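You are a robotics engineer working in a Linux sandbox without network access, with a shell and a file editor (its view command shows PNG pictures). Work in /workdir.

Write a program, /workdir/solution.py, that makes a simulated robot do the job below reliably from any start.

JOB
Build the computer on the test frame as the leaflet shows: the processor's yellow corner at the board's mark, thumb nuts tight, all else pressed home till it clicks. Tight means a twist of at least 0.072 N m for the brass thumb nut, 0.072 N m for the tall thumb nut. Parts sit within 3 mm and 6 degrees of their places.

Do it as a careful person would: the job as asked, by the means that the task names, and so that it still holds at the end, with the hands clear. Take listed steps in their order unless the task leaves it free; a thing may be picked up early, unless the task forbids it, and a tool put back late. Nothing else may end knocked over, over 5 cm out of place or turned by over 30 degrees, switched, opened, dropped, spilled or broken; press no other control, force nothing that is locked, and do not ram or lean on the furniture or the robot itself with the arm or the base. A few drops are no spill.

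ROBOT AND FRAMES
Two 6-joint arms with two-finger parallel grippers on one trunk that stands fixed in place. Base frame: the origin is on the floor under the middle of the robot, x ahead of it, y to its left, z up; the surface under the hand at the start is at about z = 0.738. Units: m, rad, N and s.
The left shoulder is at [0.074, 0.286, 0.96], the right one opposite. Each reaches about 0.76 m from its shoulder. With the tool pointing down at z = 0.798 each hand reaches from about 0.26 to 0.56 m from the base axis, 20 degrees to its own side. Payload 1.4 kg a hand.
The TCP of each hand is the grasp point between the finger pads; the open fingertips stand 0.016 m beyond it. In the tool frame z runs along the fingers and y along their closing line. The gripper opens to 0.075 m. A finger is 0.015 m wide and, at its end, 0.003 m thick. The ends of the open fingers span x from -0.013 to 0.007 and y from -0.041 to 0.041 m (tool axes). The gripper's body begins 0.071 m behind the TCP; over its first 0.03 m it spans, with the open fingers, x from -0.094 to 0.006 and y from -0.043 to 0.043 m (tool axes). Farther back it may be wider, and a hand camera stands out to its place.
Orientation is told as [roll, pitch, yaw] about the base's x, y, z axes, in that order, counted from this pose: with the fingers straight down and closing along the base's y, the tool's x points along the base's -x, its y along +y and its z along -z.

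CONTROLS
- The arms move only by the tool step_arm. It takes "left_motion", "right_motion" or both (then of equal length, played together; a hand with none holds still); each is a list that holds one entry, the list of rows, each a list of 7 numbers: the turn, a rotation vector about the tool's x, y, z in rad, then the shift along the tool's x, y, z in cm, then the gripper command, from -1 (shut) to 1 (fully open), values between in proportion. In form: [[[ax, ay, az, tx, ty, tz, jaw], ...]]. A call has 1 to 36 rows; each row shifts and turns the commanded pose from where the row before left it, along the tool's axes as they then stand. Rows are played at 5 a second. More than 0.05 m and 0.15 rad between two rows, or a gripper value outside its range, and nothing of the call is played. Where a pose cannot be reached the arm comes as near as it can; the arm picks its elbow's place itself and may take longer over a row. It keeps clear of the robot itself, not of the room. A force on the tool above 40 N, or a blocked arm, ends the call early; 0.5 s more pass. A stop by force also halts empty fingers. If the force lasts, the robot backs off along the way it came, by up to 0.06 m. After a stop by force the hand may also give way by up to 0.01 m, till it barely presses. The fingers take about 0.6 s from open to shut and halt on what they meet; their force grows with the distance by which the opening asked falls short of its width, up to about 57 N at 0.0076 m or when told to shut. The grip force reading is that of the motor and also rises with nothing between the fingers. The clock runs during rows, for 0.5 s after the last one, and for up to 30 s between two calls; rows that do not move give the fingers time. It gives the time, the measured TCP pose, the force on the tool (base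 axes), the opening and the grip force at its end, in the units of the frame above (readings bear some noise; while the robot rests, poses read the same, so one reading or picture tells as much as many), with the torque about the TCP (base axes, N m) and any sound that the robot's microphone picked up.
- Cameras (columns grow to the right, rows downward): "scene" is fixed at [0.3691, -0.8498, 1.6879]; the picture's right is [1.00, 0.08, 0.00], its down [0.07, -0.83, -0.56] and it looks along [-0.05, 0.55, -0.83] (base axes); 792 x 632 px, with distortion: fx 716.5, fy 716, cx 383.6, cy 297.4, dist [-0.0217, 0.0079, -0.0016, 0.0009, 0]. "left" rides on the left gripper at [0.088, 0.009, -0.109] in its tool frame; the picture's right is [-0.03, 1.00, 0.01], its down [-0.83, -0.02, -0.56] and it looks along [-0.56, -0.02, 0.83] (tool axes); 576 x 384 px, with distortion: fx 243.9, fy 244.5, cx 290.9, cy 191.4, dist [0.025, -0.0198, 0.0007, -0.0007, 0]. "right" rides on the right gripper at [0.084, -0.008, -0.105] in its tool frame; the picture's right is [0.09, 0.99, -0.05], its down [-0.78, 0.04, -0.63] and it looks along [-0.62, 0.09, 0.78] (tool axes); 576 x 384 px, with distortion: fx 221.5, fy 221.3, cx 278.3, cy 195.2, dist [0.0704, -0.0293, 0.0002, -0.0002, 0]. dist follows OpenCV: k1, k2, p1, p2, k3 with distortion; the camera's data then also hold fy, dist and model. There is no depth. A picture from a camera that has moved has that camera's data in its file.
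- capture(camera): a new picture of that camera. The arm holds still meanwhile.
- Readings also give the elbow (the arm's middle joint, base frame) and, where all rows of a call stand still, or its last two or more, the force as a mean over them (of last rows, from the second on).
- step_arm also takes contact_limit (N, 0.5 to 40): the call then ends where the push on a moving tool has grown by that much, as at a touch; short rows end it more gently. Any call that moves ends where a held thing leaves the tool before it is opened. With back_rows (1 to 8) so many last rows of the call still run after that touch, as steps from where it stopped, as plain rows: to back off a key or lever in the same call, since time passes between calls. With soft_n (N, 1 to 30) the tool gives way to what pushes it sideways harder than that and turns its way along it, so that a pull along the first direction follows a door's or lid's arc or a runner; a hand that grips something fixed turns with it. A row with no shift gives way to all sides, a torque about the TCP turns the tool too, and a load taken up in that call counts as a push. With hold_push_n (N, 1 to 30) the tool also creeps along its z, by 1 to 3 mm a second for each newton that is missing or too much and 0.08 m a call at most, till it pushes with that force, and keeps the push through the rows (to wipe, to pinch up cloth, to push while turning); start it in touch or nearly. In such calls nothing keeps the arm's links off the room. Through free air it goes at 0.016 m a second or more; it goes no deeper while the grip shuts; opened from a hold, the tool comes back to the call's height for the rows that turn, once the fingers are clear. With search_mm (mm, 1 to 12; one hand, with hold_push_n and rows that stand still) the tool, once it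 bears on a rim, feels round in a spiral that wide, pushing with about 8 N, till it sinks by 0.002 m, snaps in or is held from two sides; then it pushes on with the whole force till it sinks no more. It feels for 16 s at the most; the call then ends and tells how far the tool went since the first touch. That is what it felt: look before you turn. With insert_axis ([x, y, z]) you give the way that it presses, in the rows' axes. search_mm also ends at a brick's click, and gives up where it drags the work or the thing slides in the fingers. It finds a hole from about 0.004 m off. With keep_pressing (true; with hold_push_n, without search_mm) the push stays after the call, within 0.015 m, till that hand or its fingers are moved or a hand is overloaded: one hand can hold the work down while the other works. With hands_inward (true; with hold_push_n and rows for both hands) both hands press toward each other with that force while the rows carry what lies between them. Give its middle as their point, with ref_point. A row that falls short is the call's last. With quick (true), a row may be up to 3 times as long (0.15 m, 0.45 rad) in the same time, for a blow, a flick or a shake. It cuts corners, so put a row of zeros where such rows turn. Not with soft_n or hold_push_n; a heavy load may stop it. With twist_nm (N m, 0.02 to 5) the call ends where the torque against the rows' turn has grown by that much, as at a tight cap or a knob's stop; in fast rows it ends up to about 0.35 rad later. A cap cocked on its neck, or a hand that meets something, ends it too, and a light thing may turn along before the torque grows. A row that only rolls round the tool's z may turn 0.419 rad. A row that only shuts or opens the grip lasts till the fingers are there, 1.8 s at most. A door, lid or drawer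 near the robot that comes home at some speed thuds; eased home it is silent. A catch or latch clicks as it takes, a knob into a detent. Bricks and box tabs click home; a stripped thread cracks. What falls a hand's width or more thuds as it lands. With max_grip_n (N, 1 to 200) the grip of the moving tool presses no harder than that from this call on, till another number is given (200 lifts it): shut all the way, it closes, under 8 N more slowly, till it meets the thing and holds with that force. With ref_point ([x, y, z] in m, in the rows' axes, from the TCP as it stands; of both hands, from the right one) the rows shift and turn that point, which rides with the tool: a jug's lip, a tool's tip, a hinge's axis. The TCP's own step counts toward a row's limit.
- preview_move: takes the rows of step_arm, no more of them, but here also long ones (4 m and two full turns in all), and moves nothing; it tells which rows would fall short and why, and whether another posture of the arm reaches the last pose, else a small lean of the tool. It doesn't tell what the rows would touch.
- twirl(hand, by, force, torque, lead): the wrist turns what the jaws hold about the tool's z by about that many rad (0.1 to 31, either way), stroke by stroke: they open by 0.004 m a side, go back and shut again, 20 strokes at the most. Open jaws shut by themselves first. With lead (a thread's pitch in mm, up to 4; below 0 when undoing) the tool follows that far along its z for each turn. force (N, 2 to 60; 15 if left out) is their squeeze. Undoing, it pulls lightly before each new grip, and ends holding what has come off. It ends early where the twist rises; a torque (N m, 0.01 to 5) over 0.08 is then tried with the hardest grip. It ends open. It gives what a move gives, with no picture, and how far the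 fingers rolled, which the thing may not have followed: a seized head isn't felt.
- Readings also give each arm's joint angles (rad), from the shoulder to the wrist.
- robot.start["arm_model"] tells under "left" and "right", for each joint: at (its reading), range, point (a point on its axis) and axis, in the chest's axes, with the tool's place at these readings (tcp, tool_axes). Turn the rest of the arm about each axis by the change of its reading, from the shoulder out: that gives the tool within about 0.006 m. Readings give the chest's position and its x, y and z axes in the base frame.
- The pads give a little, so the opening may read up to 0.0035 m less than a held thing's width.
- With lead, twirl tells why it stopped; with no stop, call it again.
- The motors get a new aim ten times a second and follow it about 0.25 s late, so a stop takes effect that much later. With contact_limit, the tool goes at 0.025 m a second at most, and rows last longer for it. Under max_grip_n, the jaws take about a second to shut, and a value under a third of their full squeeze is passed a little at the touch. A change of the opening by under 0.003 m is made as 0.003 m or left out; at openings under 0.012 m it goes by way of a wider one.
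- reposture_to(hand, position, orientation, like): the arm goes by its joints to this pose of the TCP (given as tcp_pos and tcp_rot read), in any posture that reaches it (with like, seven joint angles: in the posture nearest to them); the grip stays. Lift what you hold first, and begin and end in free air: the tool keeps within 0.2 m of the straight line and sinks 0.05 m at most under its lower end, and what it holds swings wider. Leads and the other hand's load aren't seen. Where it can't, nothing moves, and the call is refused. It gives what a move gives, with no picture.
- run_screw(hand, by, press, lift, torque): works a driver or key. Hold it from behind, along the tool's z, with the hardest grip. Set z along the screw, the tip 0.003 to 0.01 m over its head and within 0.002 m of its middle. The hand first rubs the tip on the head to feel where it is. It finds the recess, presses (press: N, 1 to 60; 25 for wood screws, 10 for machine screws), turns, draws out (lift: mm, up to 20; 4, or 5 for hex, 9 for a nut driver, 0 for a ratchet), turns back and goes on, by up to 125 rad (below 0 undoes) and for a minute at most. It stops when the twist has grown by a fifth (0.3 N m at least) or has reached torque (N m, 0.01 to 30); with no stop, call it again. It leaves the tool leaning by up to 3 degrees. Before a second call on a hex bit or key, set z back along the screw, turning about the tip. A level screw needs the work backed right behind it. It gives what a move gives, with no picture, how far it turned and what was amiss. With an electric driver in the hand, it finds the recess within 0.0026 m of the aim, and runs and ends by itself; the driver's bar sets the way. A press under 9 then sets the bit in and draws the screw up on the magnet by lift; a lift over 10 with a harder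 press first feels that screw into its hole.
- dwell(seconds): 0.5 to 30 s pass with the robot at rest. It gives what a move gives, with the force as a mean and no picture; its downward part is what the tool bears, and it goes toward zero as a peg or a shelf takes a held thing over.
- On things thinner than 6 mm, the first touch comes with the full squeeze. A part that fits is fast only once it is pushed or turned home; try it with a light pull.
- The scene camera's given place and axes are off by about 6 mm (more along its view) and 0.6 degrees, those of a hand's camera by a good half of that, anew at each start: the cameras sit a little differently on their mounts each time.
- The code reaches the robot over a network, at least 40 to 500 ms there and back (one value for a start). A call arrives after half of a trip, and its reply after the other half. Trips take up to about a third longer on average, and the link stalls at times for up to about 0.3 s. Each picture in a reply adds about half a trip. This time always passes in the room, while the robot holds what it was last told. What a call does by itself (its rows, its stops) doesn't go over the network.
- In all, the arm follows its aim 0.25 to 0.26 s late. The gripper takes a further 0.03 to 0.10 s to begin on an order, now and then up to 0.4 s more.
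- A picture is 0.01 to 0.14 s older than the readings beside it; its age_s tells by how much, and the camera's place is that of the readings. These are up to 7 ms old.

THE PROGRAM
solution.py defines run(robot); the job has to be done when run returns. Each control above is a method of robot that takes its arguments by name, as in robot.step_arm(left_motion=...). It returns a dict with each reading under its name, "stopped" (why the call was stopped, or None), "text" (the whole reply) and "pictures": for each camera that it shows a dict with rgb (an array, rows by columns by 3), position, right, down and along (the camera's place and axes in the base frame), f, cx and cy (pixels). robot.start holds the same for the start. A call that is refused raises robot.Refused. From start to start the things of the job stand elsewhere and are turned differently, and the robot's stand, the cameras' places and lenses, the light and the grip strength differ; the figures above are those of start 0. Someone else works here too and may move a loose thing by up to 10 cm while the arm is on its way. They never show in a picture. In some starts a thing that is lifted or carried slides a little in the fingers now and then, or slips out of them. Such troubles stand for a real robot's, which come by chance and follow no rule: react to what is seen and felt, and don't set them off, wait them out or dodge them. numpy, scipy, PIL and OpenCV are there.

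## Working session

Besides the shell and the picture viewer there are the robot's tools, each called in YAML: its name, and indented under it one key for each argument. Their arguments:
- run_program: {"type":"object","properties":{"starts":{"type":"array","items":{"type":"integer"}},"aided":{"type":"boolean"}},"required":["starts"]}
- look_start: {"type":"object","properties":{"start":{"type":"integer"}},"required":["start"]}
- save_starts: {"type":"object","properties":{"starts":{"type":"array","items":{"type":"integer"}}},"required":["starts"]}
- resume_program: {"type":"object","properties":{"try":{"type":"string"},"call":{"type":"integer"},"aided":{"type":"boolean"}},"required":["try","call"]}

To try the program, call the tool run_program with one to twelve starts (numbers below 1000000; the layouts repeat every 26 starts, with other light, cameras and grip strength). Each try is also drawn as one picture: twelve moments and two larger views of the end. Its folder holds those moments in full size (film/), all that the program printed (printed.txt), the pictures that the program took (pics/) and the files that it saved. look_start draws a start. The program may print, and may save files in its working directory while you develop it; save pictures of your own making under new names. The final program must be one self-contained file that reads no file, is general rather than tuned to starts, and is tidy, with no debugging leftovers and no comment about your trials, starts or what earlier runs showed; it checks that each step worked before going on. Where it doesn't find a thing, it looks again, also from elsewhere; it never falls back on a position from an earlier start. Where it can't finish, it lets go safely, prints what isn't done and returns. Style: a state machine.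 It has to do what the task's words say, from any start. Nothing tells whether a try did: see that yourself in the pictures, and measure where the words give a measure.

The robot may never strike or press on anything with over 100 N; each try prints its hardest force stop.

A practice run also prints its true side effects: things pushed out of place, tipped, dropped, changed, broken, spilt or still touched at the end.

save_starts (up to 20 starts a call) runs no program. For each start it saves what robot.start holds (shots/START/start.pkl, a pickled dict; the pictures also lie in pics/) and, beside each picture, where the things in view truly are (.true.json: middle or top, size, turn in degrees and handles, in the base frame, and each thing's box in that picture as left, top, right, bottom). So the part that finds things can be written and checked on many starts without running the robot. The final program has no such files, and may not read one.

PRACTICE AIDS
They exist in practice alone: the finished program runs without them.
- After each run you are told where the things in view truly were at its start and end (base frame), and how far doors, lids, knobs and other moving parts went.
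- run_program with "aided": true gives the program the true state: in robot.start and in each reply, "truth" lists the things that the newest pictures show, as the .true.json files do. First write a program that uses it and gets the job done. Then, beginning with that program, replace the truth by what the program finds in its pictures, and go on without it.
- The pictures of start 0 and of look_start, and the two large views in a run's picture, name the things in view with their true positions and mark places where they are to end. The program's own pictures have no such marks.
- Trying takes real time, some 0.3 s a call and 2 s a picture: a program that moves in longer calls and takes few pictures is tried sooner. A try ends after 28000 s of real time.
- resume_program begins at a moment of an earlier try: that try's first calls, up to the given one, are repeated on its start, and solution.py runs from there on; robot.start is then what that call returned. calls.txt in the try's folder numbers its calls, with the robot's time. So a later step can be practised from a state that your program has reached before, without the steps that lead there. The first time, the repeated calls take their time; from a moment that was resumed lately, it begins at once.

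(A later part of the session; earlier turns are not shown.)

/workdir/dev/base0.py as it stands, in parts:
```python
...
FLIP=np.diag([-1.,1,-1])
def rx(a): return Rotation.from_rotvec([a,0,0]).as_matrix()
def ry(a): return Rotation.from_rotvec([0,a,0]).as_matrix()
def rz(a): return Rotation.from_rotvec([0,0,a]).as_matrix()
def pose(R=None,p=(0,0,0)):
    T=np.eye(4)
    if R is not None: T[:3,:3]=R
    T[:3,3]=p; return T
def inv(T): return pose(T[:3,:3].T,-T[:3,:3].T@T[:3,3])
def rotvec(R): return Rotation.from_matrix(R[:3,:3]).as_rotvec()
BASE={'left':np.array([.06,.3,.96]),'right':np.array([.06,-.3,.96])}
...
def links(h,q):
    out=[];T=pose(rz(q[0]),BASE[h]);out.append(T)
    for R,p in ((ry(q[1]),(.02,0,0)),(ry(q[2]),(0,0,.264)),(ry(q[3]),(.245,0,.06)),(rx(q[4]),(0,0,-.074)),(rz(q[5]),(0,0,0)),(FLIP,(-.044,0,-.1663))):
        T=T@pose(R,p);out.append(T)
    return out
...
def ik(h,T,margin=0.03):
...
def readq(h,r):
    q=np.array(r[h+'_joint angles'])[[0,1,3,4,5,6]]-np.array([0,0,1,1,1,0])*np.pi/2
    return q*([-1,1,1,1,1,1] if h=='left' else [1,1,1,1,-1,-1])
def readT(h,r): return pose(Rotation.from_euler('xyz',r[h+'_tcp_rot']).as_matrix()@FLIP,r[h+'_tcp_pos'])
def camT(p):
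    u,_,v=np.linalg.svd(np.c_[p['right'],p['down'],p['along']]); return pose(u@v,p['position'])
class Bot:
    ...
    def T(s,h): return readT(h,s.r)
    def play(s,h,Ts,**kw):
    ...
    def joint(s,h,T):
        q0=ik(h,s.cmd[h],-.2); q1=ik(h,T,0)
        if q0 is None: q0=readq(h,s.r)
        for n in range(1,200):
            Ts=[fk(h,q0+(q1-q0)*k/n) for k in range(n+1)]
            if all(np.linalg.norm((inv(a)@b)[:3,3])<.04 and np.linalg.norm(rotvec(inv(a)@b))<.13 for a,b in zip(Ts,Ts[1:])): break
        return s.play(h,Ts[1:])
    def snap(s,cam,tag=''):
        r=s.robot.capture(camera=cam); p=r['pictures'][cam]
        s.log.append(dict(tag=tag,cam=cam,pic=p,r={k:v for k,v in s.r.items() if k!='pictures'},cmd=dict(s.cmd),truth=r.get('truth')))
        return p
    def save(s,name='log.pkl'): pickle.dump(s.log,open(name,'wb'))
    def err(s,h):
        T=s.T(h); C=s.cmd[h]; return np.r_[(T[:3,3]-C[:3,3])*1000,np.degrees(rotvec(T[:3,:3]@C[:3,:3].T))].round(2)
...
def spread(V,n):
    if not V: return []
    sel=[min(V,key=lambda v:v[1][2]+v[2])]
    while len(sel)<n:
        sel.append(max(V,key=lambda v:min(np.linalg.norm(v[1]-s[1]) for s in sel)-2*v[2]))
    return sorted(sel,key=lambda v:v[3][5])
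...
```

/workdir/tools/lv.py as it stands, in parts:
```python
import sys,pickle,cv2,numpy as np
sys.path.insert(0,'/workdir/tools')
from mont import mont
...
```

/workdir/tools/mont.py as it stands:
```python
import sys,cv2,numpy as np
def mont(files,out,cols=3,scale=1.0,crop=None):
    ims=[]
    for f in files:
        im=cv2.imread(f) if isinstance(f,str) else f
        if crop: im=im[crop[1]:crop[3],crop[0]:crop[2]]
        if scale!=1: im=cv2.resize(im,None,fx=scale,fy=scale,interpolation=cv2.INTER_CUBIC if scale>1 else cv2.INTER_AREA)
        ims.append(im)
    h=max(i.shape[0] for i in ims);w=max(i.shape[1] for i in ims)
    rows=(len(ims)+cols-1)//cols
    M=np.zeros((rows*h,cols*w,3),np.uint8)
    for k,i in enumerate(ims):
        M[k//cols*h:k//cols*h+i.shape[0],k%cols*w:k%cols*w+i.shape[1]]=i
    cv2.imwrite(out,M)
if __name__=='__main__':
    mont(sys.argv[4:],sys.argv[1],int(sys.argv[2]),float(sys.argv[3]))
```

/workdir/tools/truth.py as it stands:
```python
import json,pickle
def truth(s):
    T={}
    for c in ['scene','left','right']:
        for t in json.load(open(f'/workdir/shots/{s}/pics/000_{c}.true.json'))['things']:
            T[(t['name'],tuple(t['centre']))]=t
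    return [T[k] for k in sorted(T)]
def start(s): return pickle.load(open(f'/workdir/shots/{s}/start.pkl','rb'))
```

View /workdir/v/a.png

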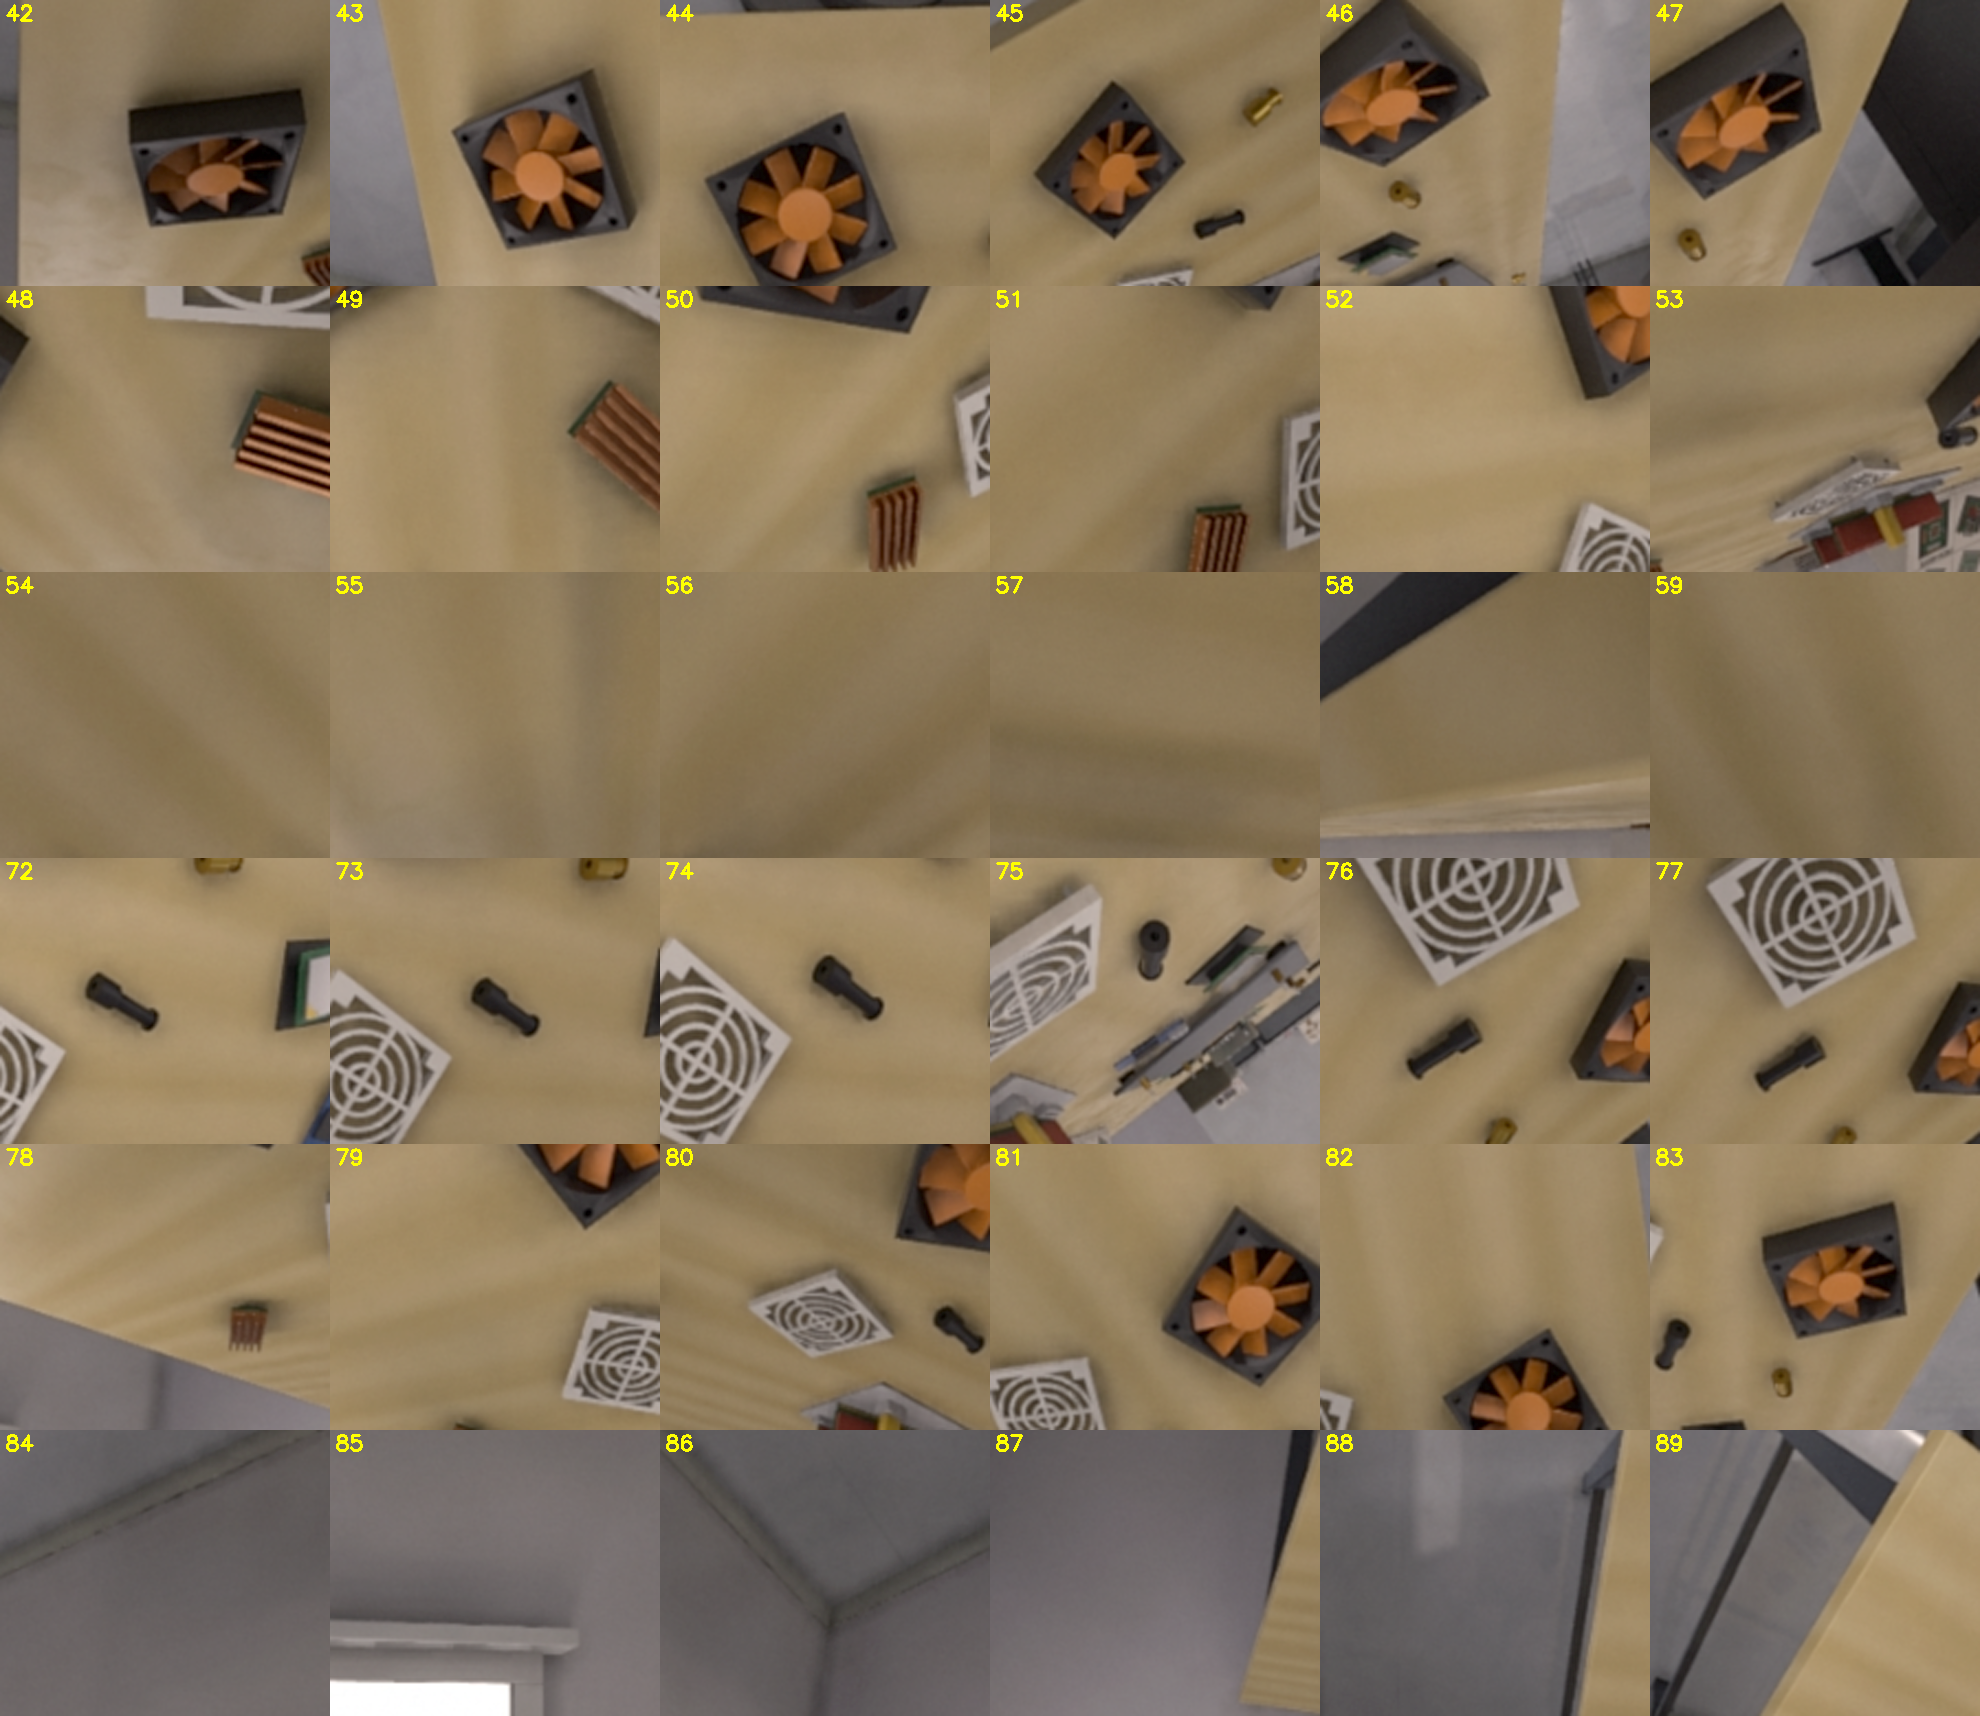

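View /workdir/v/b.png

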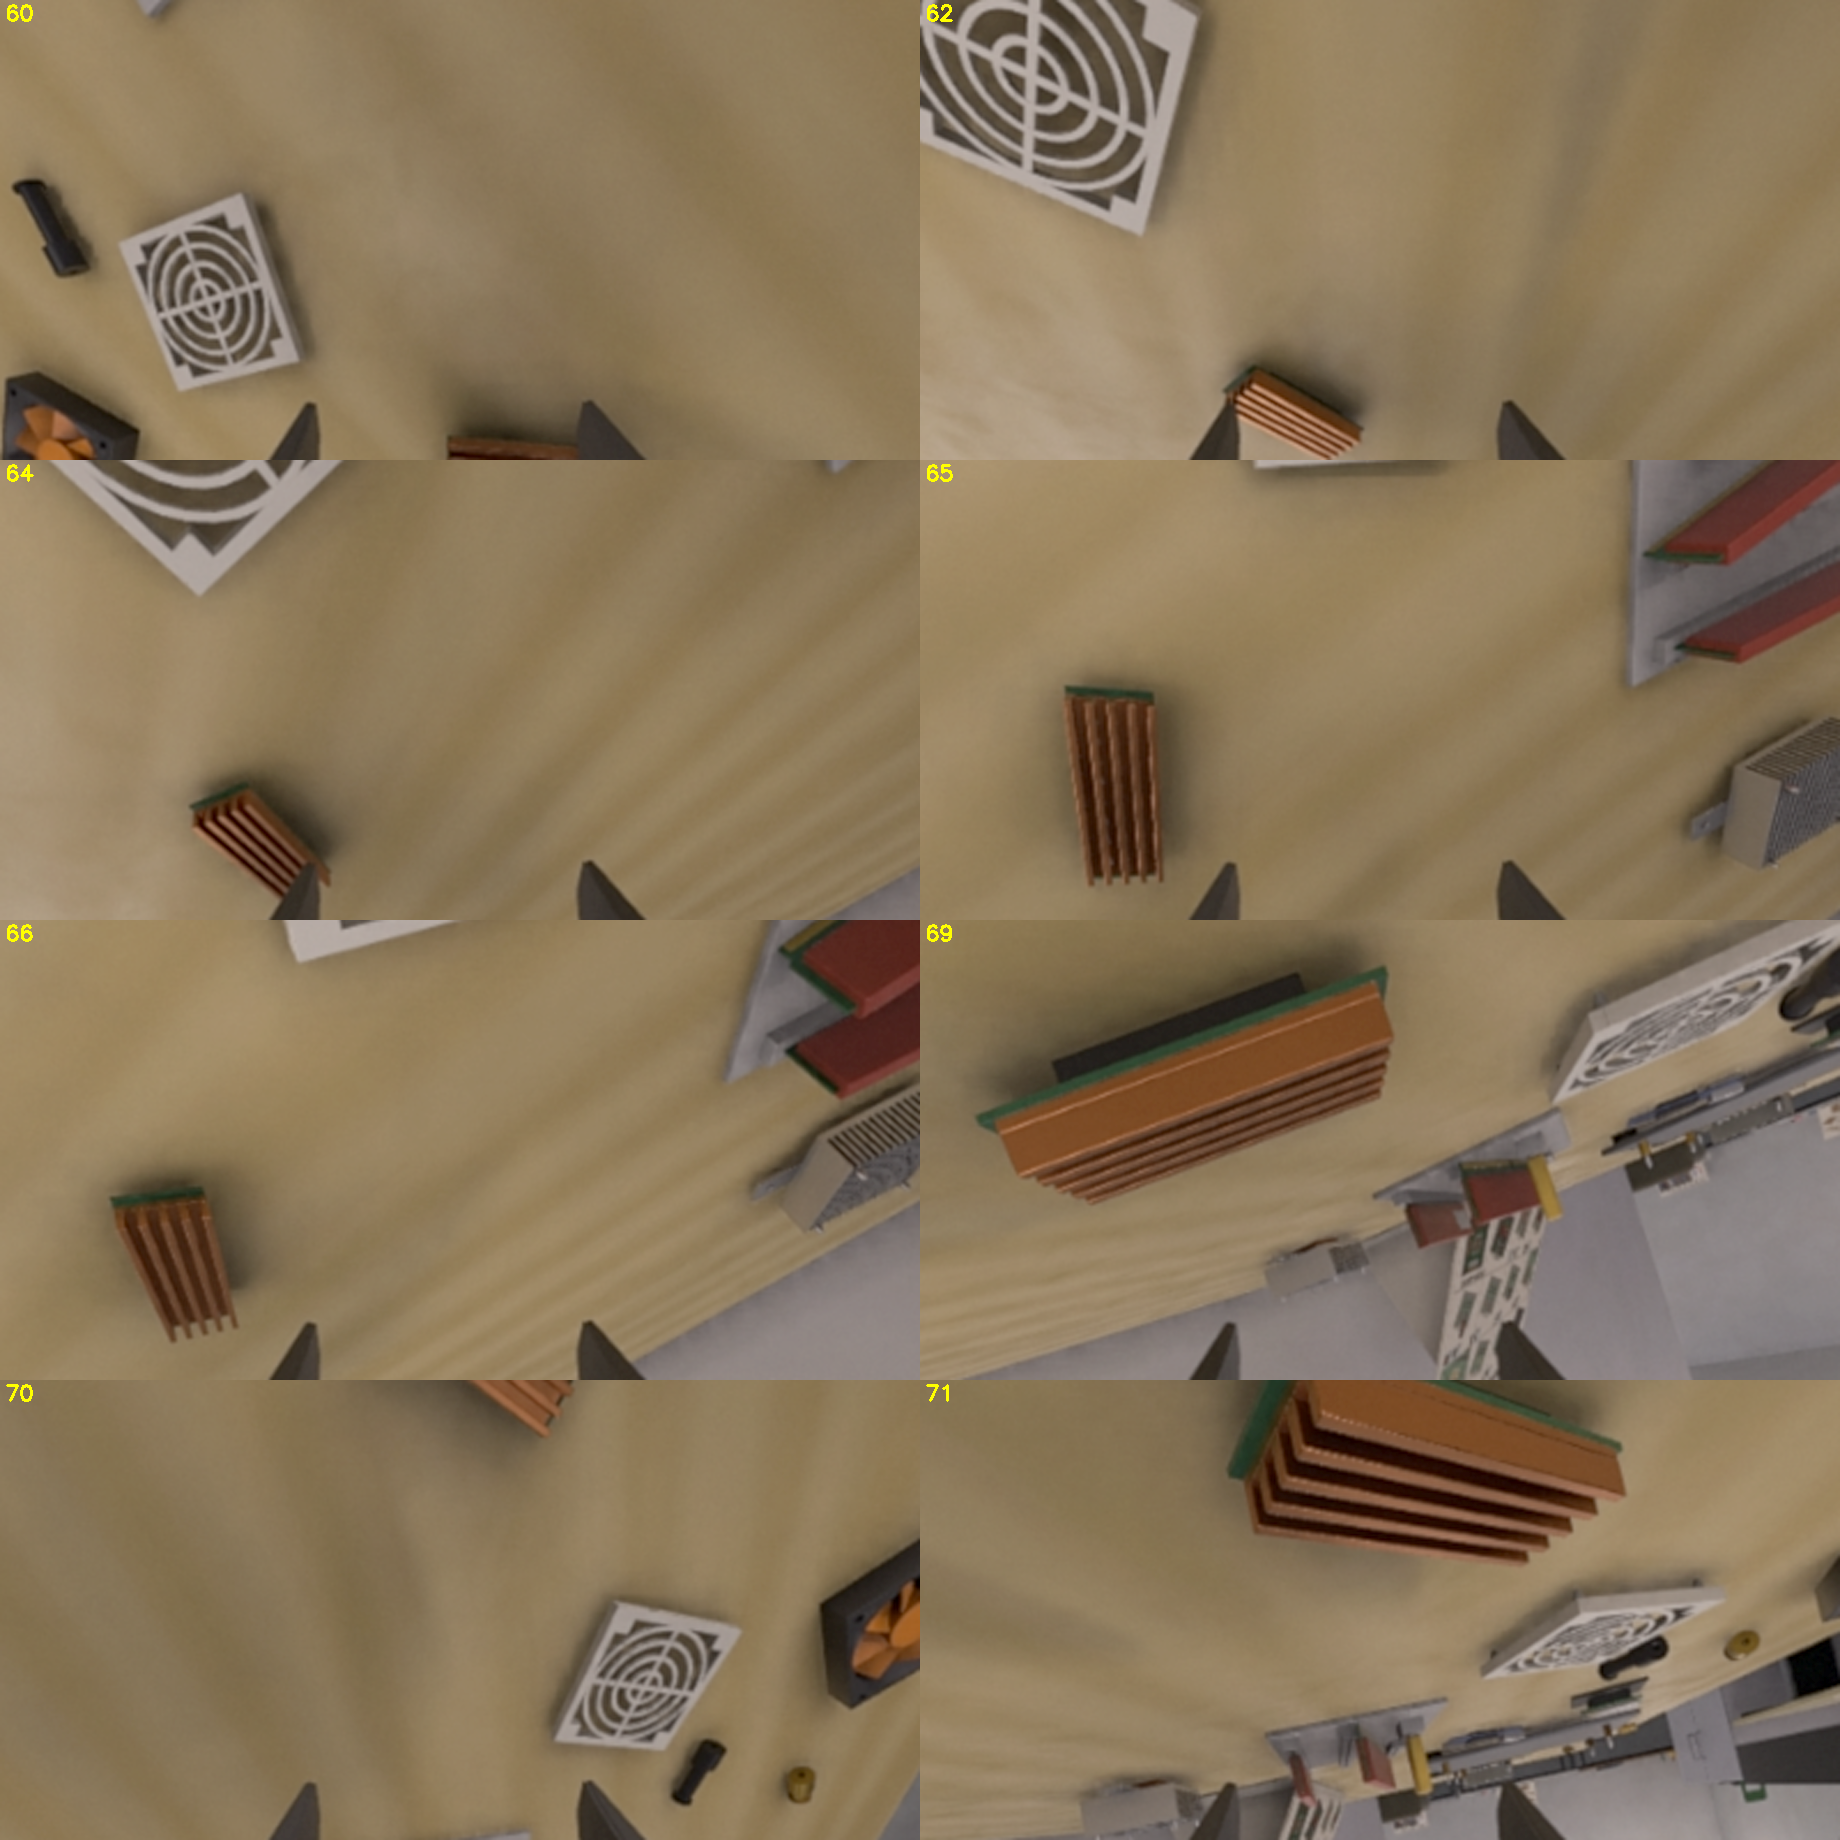

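```bash
cd /workdir; python3 - <<'E'
import sys; sys.path[:0]=['dev','tools']
from base0 import *
L=pickle.load(open('runs/006_start23/log.pkl','rb'))
for i,l in enumerate(L[:-1]):
    h=l['cam']; T=readT(h,l['r']); C=l['cmd'][h]
    if 28<i<56: print(i,np.r_[(T[:3,3]-C[:3,3])*1000,np.degrees(rotvec(T[:3,:3]@C[:3,:3].T))].round(1),ik(h,C,-1).round(2),[ (k,v) for k,v in l['r'].items() if 'short' in k or 'note' in k])
print(L[45]['r']['text'])
E
```

```text
29 [ 2.8 -1.1  7.7 -0.3 -0.5 -0.3] [-0.5   0.87 -0.34 -0.79 -0.01 -0.03] []
30 [ 0.9 -2.   3.4  0.1 -0.8 -0.6] [-0.43  0.3   0.93 -2.14  0.01  0.47] []
31 [ 2.8 -1.6  7.  -0.3 -0.5 -0.5] [-0.54  0.63  0.13 -1.22  0.26  0.48] []
32 [ 1.9 -2.6  7.9 -0.  -0.8 -0.8] [-0.46  0.86 -0.34 -0.61  0.25  1.24] []
33 [ 1.5 -0.4  6.   0.5 -1.1 -0.6] [-0.22  1.02 -0.54 -0.4  -0.25  1.26] []
34 [ 2.  -3.4  5.7 -1.1  0.2 -0.3] [-0.87  0.62  0.23 -0.95  0.91  1.9 ] []
35 [ 0.4 -0.9  7.8  0.2 -0.8 -0.4] [-0.59  1.   -0.57 -0.25  0.49  1.95] []
36 [ 1.8  0.1  3.6  0.8 -0.1  0.1] [ 0.3   0.31  0.59 -0.82 -0.25 -1.88] []
37 [ 1.6  2.2  3.   0.9 -0.1 -0.1] [ 0.74  0.41  0.56 -0.76 -0.76 -1.88] []
38 [ 2.4  1.5  4.6 -0.2 -0.9  0.2] [ 0.23  0.81 -0.14 -0.41  0.06 -0.22] []
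39 [ 3.6  0.8 30.3  0.1  1.8 -0.3] [ 0.37 -0.14  1.35 -2.   -0.07 -0.07] []
40 [ 4.4 -0.6 31.7 -1.   1.1 -0.4] [-0.08  0.35  0.66 -0.92  0.78  1.69] []
41 [  1.8 -13.5  22.5   6.1   1.7  -9.4] [ 0.69  0.76 -0.08 -0.18 -0.17  1.88] []
42 [-18.2   0.7  13.1   5.8   2.1  -8.9] [ 0.5   0.26  0.78 -0.81 -0.76 -1.9 ] []
43 [-26.7 -12.4   7.7   4.9   2.5  -8.7] [ 0.01  0.71 -0.02 -0.16 -0.22 -1.71] []
44 [-23.9  -9.6   8.3   4.7   1.3  -8.9] [-0.    0.66  0.12 -0.52 -0.    0.  ] []
45 [ 4.8 -5.9 47.8  5.6 20.2 -1.9] [-0.65 -0.39  1.32 -1.39  0.58  0.13] []
46 [-5.2 -5.8 33.4  5.3 19.3 -1.7] [-0.48  0.27  0.77 -0.82  0.76  1.88] []
47 [-30.1 -52.3   6.1  20.3   7.5 -45.7] [ 0.19  0.72 -0.   -0.14  0.05  1.99] []
48 [-58.7 -87.9  -0.6  22.7   8.6 -41.6] [ 0.25  0.67  0.14 -0.56 -0.75 -1.92] []
49 [-88.6 -83.8 -13.9  22.1   8.3 -41.7] [-0.09  0.48  0.3  -0.93 -0.21 -0.94] []
50 [-68.7 -58.6  -1.7  23.1   8.8 -41.7] [ 0.01  0.14  1.07 -1.98 -0.19 -0.19] []
51 [-88.2 -87.8 -15.6  22.2   8.4 -41.8] [-0.08  0.48  0.31 -1.05  0.02  0.07] []
52 [ -80.6 -112.   -15.9   22.5    8.3  -41.7] [ 0.07  1.09 -0.66 -0.19 -0.11  0.44] []
53 [-102.2  -63.4  -19.    21.5    8.9  -42. ] [-0.4   0.46  0.49 -1.07  0.78  1.4 ] []
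54 [-102.3 -255.5  -53.    22.5    8.9  -36.6] [ 0.05  0.94 -0.4  -1.04 -0.15 -1.84] []
55 [ -67.4 -262.6  -40.4   22.8    9.7  -37.6] [ 0.33  1.18 -0.8  -0.81 -0.83 -1.48] []
clock: 223.6
left_tcp_pos: [0.3031, 0.4009, 0.9987]
left_tcp_rot: [0.015, 0.0, 0.004]
left_force: [3.7, 0.0, 1.7]
left_ft_torque: [0.01, -0.06, 0.03]
left_opening: 0.0749
left_gripper_force: 0.0
left_joint angles: [-0.33, 0.12, 0.0, 1.623, 1.395, 1.587, -0.326]
left_elbow: [0.1091, 0.317, 1.2219]
right_tcp_pos: [0.253, -0.3392, 0.8783]
right_tcp_rot: [0.426, -0.169, -0.524]
right_force: [4.0, -1.6, 1.2]
right_ft_torque: [-0.01, 0.08, -0.05]
right_opening: 0.0749
right_gripper_force: 0.1
right_joint angles: [-0.553, -0.204, 0.0, 2.47, 0.721, 1.14, -0.031]
right_elbow: [0.032, -0.2821, 1.219]
right hand out of reach, approached as far as the arm can: row 1 (row 1: the arm would meet the robot's body; short by 0.03 m and 0.0 rad)
right joints allow a turn about the tool's z of: [2.269, -2.094]
chest position: [0.0002, 0.0002, 0.9601]
chest axes: [[1.0, 0.0, 0.0], [0.0, 1.0, 0.0], [0.0, 0.0, 1.0]]
```

```bash
cd /workdir; cat > /tmp/p.py <<'E'
import sys; sys.path[:0]=['dev','tools']
from base0 import *
from truth import *
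from mont import mont
import cv2, itertools
def proj(p,P):
    T=inv(camT(p)); K=np.array([[p['f'],0,p['cx']],[0,p['fy'],p['cy']],[0,0,1]])
    return cv2.projectPoints(np.array(P,float),rotvec(T),T[:3,3],K,np.array(p['dist']))[0][:,0]
def box(im,p,T,lo,hi,col,sc=1):
    C=np.array(list(itertools.product(*zip(lo,hi))))@T[:3,:3].T+T[:3,3]
    for i in range(8):
        for b in (1,2,4):
            if not i&b:
                U=proj(p,np.linspace(C[i],C[i|b],10)); cv2.polylines(im,[((U+.5)*sc*16-8).astype(np.int32)],False,col,1,cv2.LINE_AA,4)
if __name__=='__main__':
  ims=[]
  for s in (0,6,10,24):
    d=start(s); p=d['pictures']['scene']; im=(255*(p['rgb'][:,:,::-1]/255.)**.6).astype(np.uint8).copy()
    box(im,p,np.eye(4),(-.04,-.4,.853),(.16,.4,.893),(0,255,255))
    for h in BASE:
        L=links(h,readq(h,d)); U=proj(p,[T[:3,3] for T in L]); cv2.polylines(im,[U.astype(np.int32)],False,(0,0,255),1)
    ims.append(im)
  mont(ims,'v/a.png',2)
E
python3 /tmp/p.py
```

```text
(no output)
```

View /workdir/v/a.png

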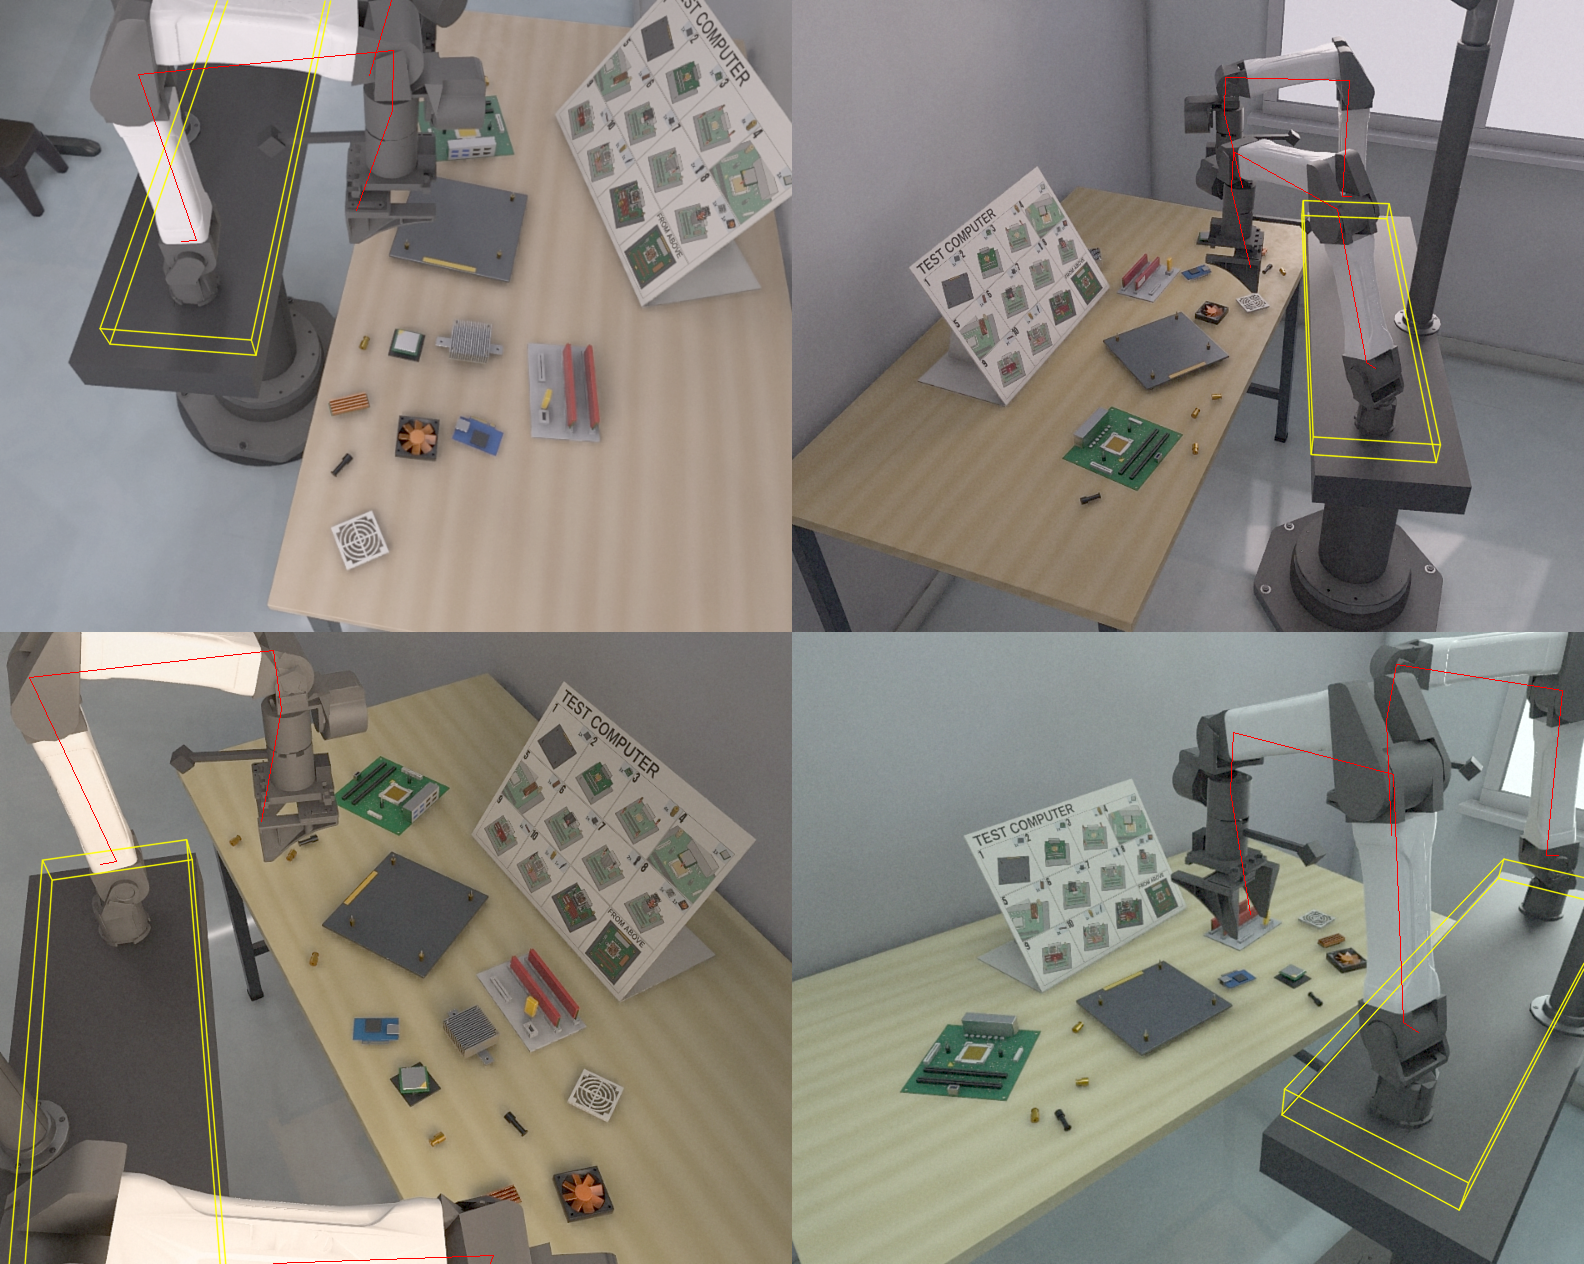

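```bash
cd /workdir; cp /tmp/p.py tools/draw.py; cat >> tools/draw.py <<'E'
def ray(p,uv):
    K=np.array([[p['f'],0,p['cx']],[0,p['fy'],p['cy']],[0,0,1]])
    n=cv2.undistortPoints(np.array([[uv]],float),K,np.array(p['dist']))[0,0]; T=camT(p); d=T[:3,:3]@np.r_[n,1]; return T[:3,3],d/np.linalg.norm(d)
def tri(obs):
    A=0;b=0;R=[ray(p,uv) for p,uv in obs]
    for o,d in R: M=np.eye(3)-np.outer(d,d); A=A+M; b=b+M@o
    x=np.linalg.solve(A,b); return x,[round(np.linalg.norm(np.cross(x-o,d)),4) for o,d in R]
E
python3 - <<'E'
import sys; sys.path[:0]=['dev','tools']
from draw import *
S=lambda s:start(s)['pictures']['scene']
print(tri([(S(6),(521,476)),(S(24),(470,499)),(S(10),(198,222))]))
print(tri([(S(6),(678,487)),(S(10),(31,244))]))
print(tri([(S(6),(521,500)),(S(24),(468,538))]))
for uv in [(69,362),(262,378)]:
    o,d=ray(S(0),uv); print(o+d*(.86-o[2])/d[2])
print(start(5)['pictures']['scene'])
E
```

```text
(array([0.1642, 0.4283, 0.838 ]), [np.float64(0.0093), np.float64(0.0066), np.float64(0.0041)])
(array([-0.0839,  0.4352,  0.8355]), [np.float64(0.0067), np.float64(0.0067)])
(array([0.1546, 0.4497, 0.8041]), [np.float64(0.0035), np.float64(0.0035)])
[-0.0817 -0.4358  0.86  ]
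[ 0.1764 -0.437   0.86  ]
{'position': array([0.3966, 0.652 , 1.0736]), 'right': array([-0.9933, -0.1159,  0.    ]), 'down': array([-0.0317,  0.2719, -0.9618]), 'along': array([ 0.1115, -0.9553, -0.2738]), 'f': 839.0, 'cx': 410.5, 'cy': 315.7, 'fy': 836.1, 'dist': array([-0.0085, -0.0089, -0.0004,  0.0008,  0.    ]), 'model': 'radial', 'age_s': 0.076, 'rgb': array([[[147, 153, 158],
        [151, 155, 164],
        [149, 155, 163],
        ...,
        [250, 254, 254],
        [253, 255, 255],
        [254, 255, 255]],

       [[147, 152, 162],
        [149, 153, 163],
        [147, 152, 161],
        ...,
        [252, 255, 255],
        [253, 255, 255],
        [254, 255, 255]],

       [[149, 156, 164],
        [146, 151, 161],
        [146, 150, 160],
        ...,
        [253, 255, 254],
        [252, 254, 253],
        [251, 255, 254]],

       ...,

       [[119, 111,  82],
        [116, 111,  82],
        [115, 110,  79],
        ...,
        [ 90,  95, 107],
        [ 92,  97, 108],
        [ 91,  96, 107]],

       [[119, 109,  82],
        [114, 107,  80],
        [115, 108,  78],
        ...,
        [ 88,  94, 105],
        [ 87,  95, 104],
        [ 85,  93, 102]],

       [[118, 110,  81],
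        [113, 105,  76],
        [113, 105,  76],
        ...,
        [ 90,  95, 105],
        [ 87,  94, 103],
        [ 87,  91, 101]]], shape=(632, 792, 3), dtype=uint8)}
```

```bash
cd /workdir; python3 - <<'E'
import sys; sys.path[:0]=['dev','tools']
from draw import *
ims=[]
for s,h in ((0,'right'),(5,'left'),(10,'left'),(24,'left'),(7,'right'),(11,'left')):
    d=start(s); p=d['pictures']['scene']; im=(255*(p['rgb'][:,:,::-1]/255.)**.6).astype(np.uint8).copy()
    im=cv2.resize(im,None,fx=2,fy=2,interpolation=cv2.INTER_CUBIC)
    T=readT(h,d); print(fk(h,readq(h,d))[:3,3]-T[:3,3])
    box(im,p,T,(-.013,-.041,0),(.007,.041,.016),(0,255,255),2)
    box(im,p,T,(-.094,-.043,-.101),(.006,.043,-.071),(0,0,255),2)
    box(im,p,camT(d['pictures'][h]),(-.01,-.01,-.02),(.01,.01,0),(0,255,0),2)
    u=(proj(p,[T[:3,3]+[0,0,.08]])[0]*2).astype(int); u=np.clip(u,300,[1284,964])
    ims.append(im[u[1]-300:u[1]+300,u[0]-300:u[0]+300])
mont(ims,'v/a.png',3)
E
```

```text
[-0.0001  0.0002 -0.0003]
[-0.      0.0003  0.0004]
[-0.0002 -0.0002  0.0003]
[0.0004 0.0006 0.0002]
[ 0.      0.0001 -0.0002]
[-0.0003  0.0001 -0.0002]
```

View /workdir/v/a.png

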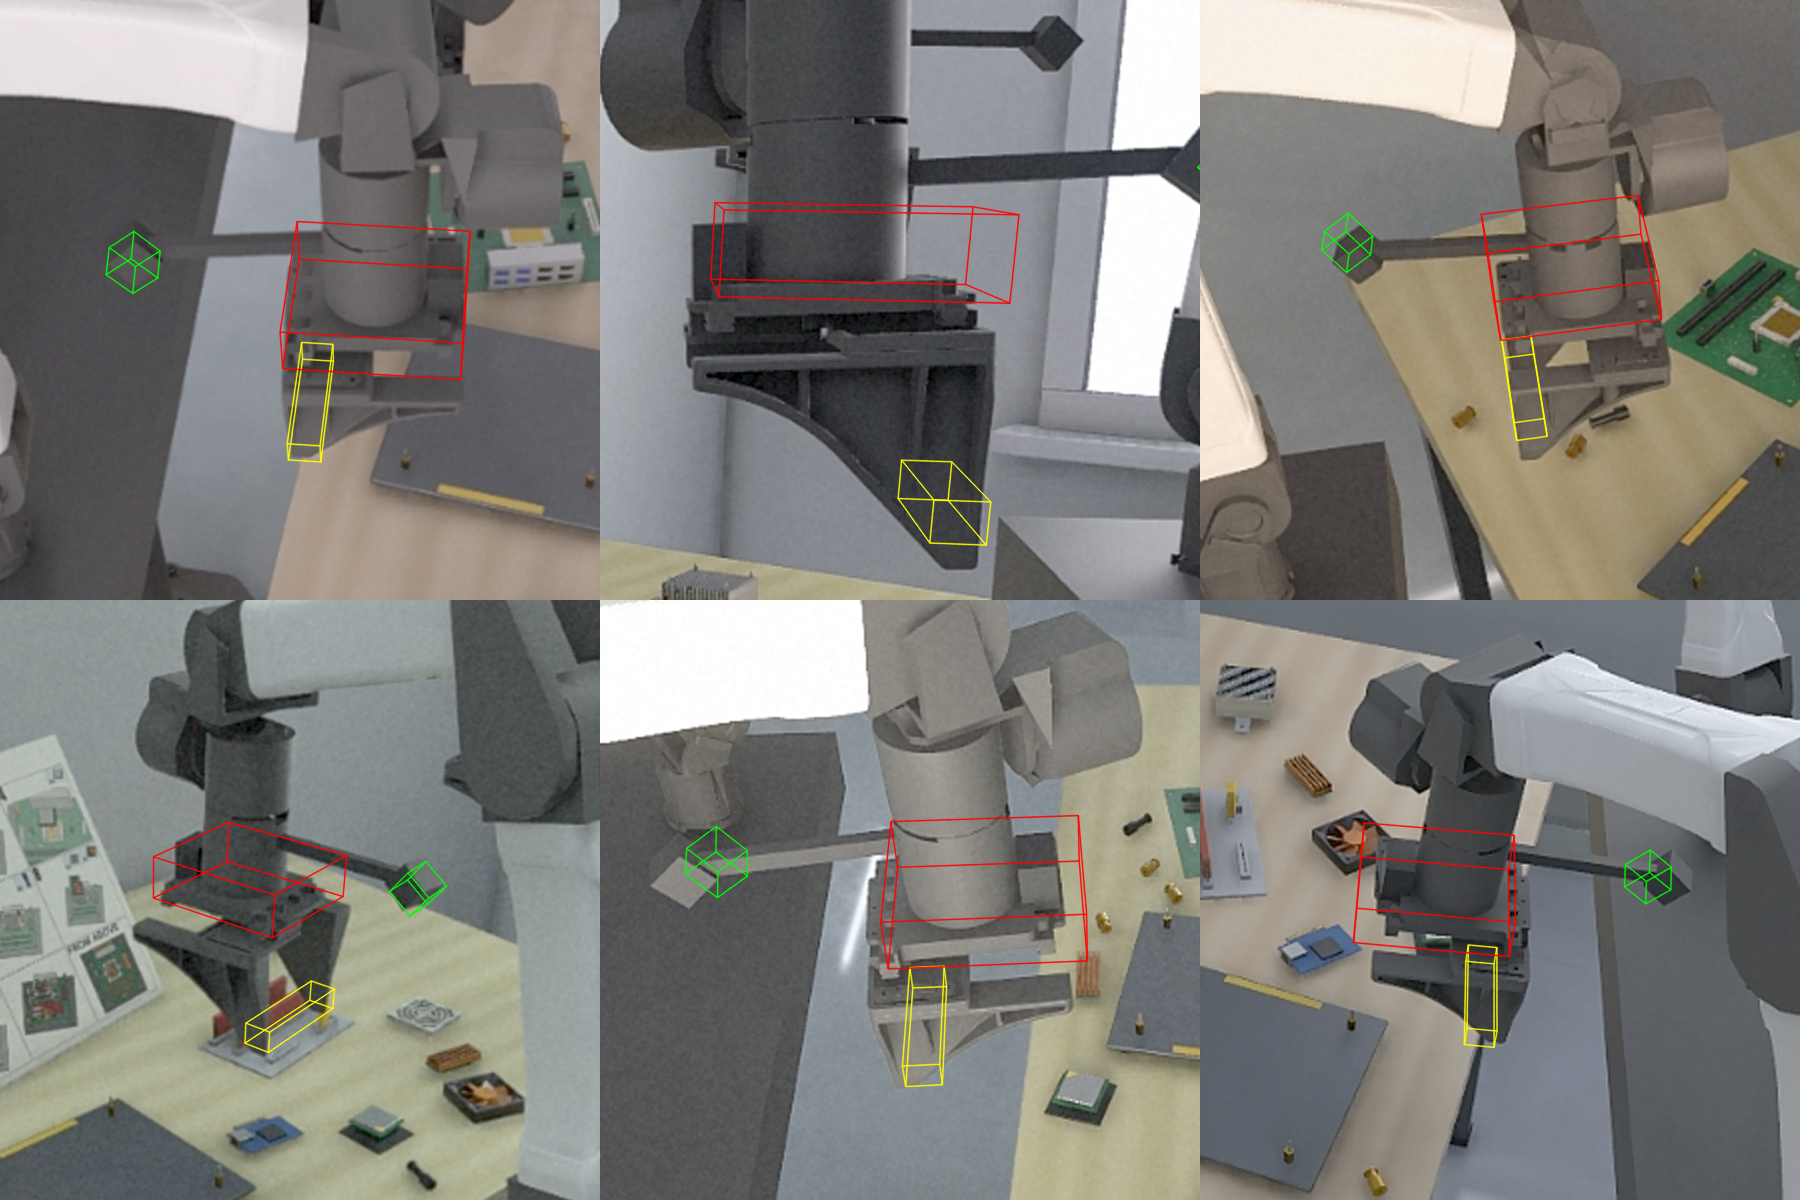

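```bash
cd /workdir; cat >> dev/base0.py <<'E'
def hand_pts(b,h):
    P=[]
    for z in np.arange(-.1,.017,.008):
        for x in np.linspace(max(-.095,-.012+(z-.016)*1.1),.008,6):
            for y in (-.045,.045) if z>-.06 else (-.05,0,.05): P.append((x,y,z))
    c=b.mount[h][:3,3]+[.006,0,-.008]
    P+=[c+d for d in np.r_[np.eye(3),-np.eye(3)]*.016]
    return np.array(P)
def gap(P,boxes):
    g=9
    for c,R,half in boxes:
        d=np.abs((P-c)@R)-half; g=min(g,(np.linalg.norm(np.maximum(d,0),axis=1)+np.minimum(d.max(1),0)).min())
    return g
def tboxes(TT):
    B=[(np.array([.04,0,.823]),np.eye(3),np.array([.14,.45,.035])),(np.array([.5,0,TT[0]['foot_top_z'][0]-.1]),np.eye(3),np.array([2,2,.1]))]
    for t in TT:
        s=np.array(t['size'])/2
        if t['tilt']>45: s=np.array([s.max(),s.max(),.007])
        B.append((np.array(t['centre']),rz(np.radians(t['yaw'])),s))
    return B
def views(b,h,target,dists,boxes,pix=(0,-.25),leans=range(-30,61,15),rolls=(-30,0,30),clear=.018):
    out=[];P=hand_pts(b,h)
    for yaw in range(0,360,20):
      for lean in leans:
        for roll in rolls:
          R=rz(np.radians(yaw))@ry(-np.radians(lean))@rx(np.radians(roll))@FLIP
          for px in (pix,(0,-.5)):
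           C=pose(R)@b.mount[h]; d=C[:3,:3]@np.r_[px,1]; d/=np.linalg.norm(d)
           for dist in dists:
            T=pose(R,np.array(target)-d*dist-C[:3,3])
            q=ik(h,T,.08)
            if q is None or d[2]>-.1: continue
            if gap(P@R.T+T[:3,3],boxes)<clear: continue
            out.append((T,d,dist,q)); break
    return out
def toq7(h,q):
    q=q*([-1,1,1,1,1,1] if h=='left' else [1,1,1,1,-1,-1])+np.array([0,0,1,1,1,0])*np.pi/2
    return [float(v) for v in np.r_[q[:2],0,q[2:]]]
def repost(b,h,T):
    b.r=b.robot.reposture_to(hand=h,position=[float(v) for v in T[:3,3]],orientation=[float(v) for v in Rotation.from_matrix(T[:3,:3]@FLIP).as_euler('xyz')],like=toq7(h,ik(h,T,-1)))
    b.cmd[h]=T
def hop(b,h,T,up=.05):
    def raised(T):
        for u in (up,up/2,0):
          for back in (0,.03,.06):
            r=T[:3,3]-BASE[h]; r[2]=0; r/=np.linalg.norm(r)
            U=pose(None,np.array([0,0,u])-r*back)@T
            if ik(h,U) is not None: return U
        return T
    for U in (raised(b.cmd[h]),raised(T),T):
        try: t0=b.r['clock']; repost(b,h,U)
        except b.robot.Refused as e: print('refused',e); return False
    return True
E
cat > solution.py <<'E'
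import sys; sys.path[:0]=['/workdir/dev','/workdir/tools']
from base0 import *
from truth import truth
def run(robot):
    b=Bot(robot)
    if abs(robot.start['pictures']['scene']['position'][2]-1.0736)<.001:
        h='left'
        for yaw,lean,jaw in [(0,0,1),(0,0,-1),(-45,0,-1),(-90,0,-1),(-90,0,0),(-90,0,1),(45,0,1),(90,0,1),(90,0,0),(90,0,-1),(90,45,1)]:
            b.jaw[h]=jaw; b.joint(h,pose(rz(np.radians(yaw))@ry(-np.radians(lean))@FLIP,(.42,.40,.97))); b.play(h,[b.cmd[h]]*3)
            b.snap('scene'); b.snap(h)
        b.save(); return
    TT=truth(23); B=tboxes(TT)
    b.joint('right',pose(FLIP,(.3,-.4,1.0)))
    for h in ('left','right'):
        seen=set()
        for t in TT:
            c=np.array(t['centre'])
            if (c[1]>0)!=(h=='left') or t['name'] in seen or t['name'] in ('test frame',) or (h=='right' and 'nut' in t['name']): continue
            seen.add(t['name'])
            cs=[c]; n=6; d0=.07
            if t['name']=='storage module': cs=[np.array([.461,-.458,.741])]; B.append((cs[0],np.eye(3),np.array([.03,.03,.008])))
            if t['name']=='memory module': cs=[np.array([.56,-.215,.75]),np.array([.52,-.25,.75])]; d0=.1; n=7
            if t['name']=='mainboard': cs=[np.array(x) for x in [(.48,.35,.74),(.565,.27,.74),(.39,.15,.76)]]; n=4
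            for c in cs:
              V=views(b,h,c,np.arange(d0,.22,.01),B)
              for v in spread(V,n):
                if hop(b,h,v[0],.06): b.snap(h,t['name']); print(len(b.log)-1,t['name'],v[1],round(v[2],2),b.err(h))
        repost(b,h,pose(FLIP,(.3,.4 if h=='left' else -.4,1.0)))
    b.snap('scene')
    b.save(); print('\n'*2000)
E
```

```text
(no output)
```

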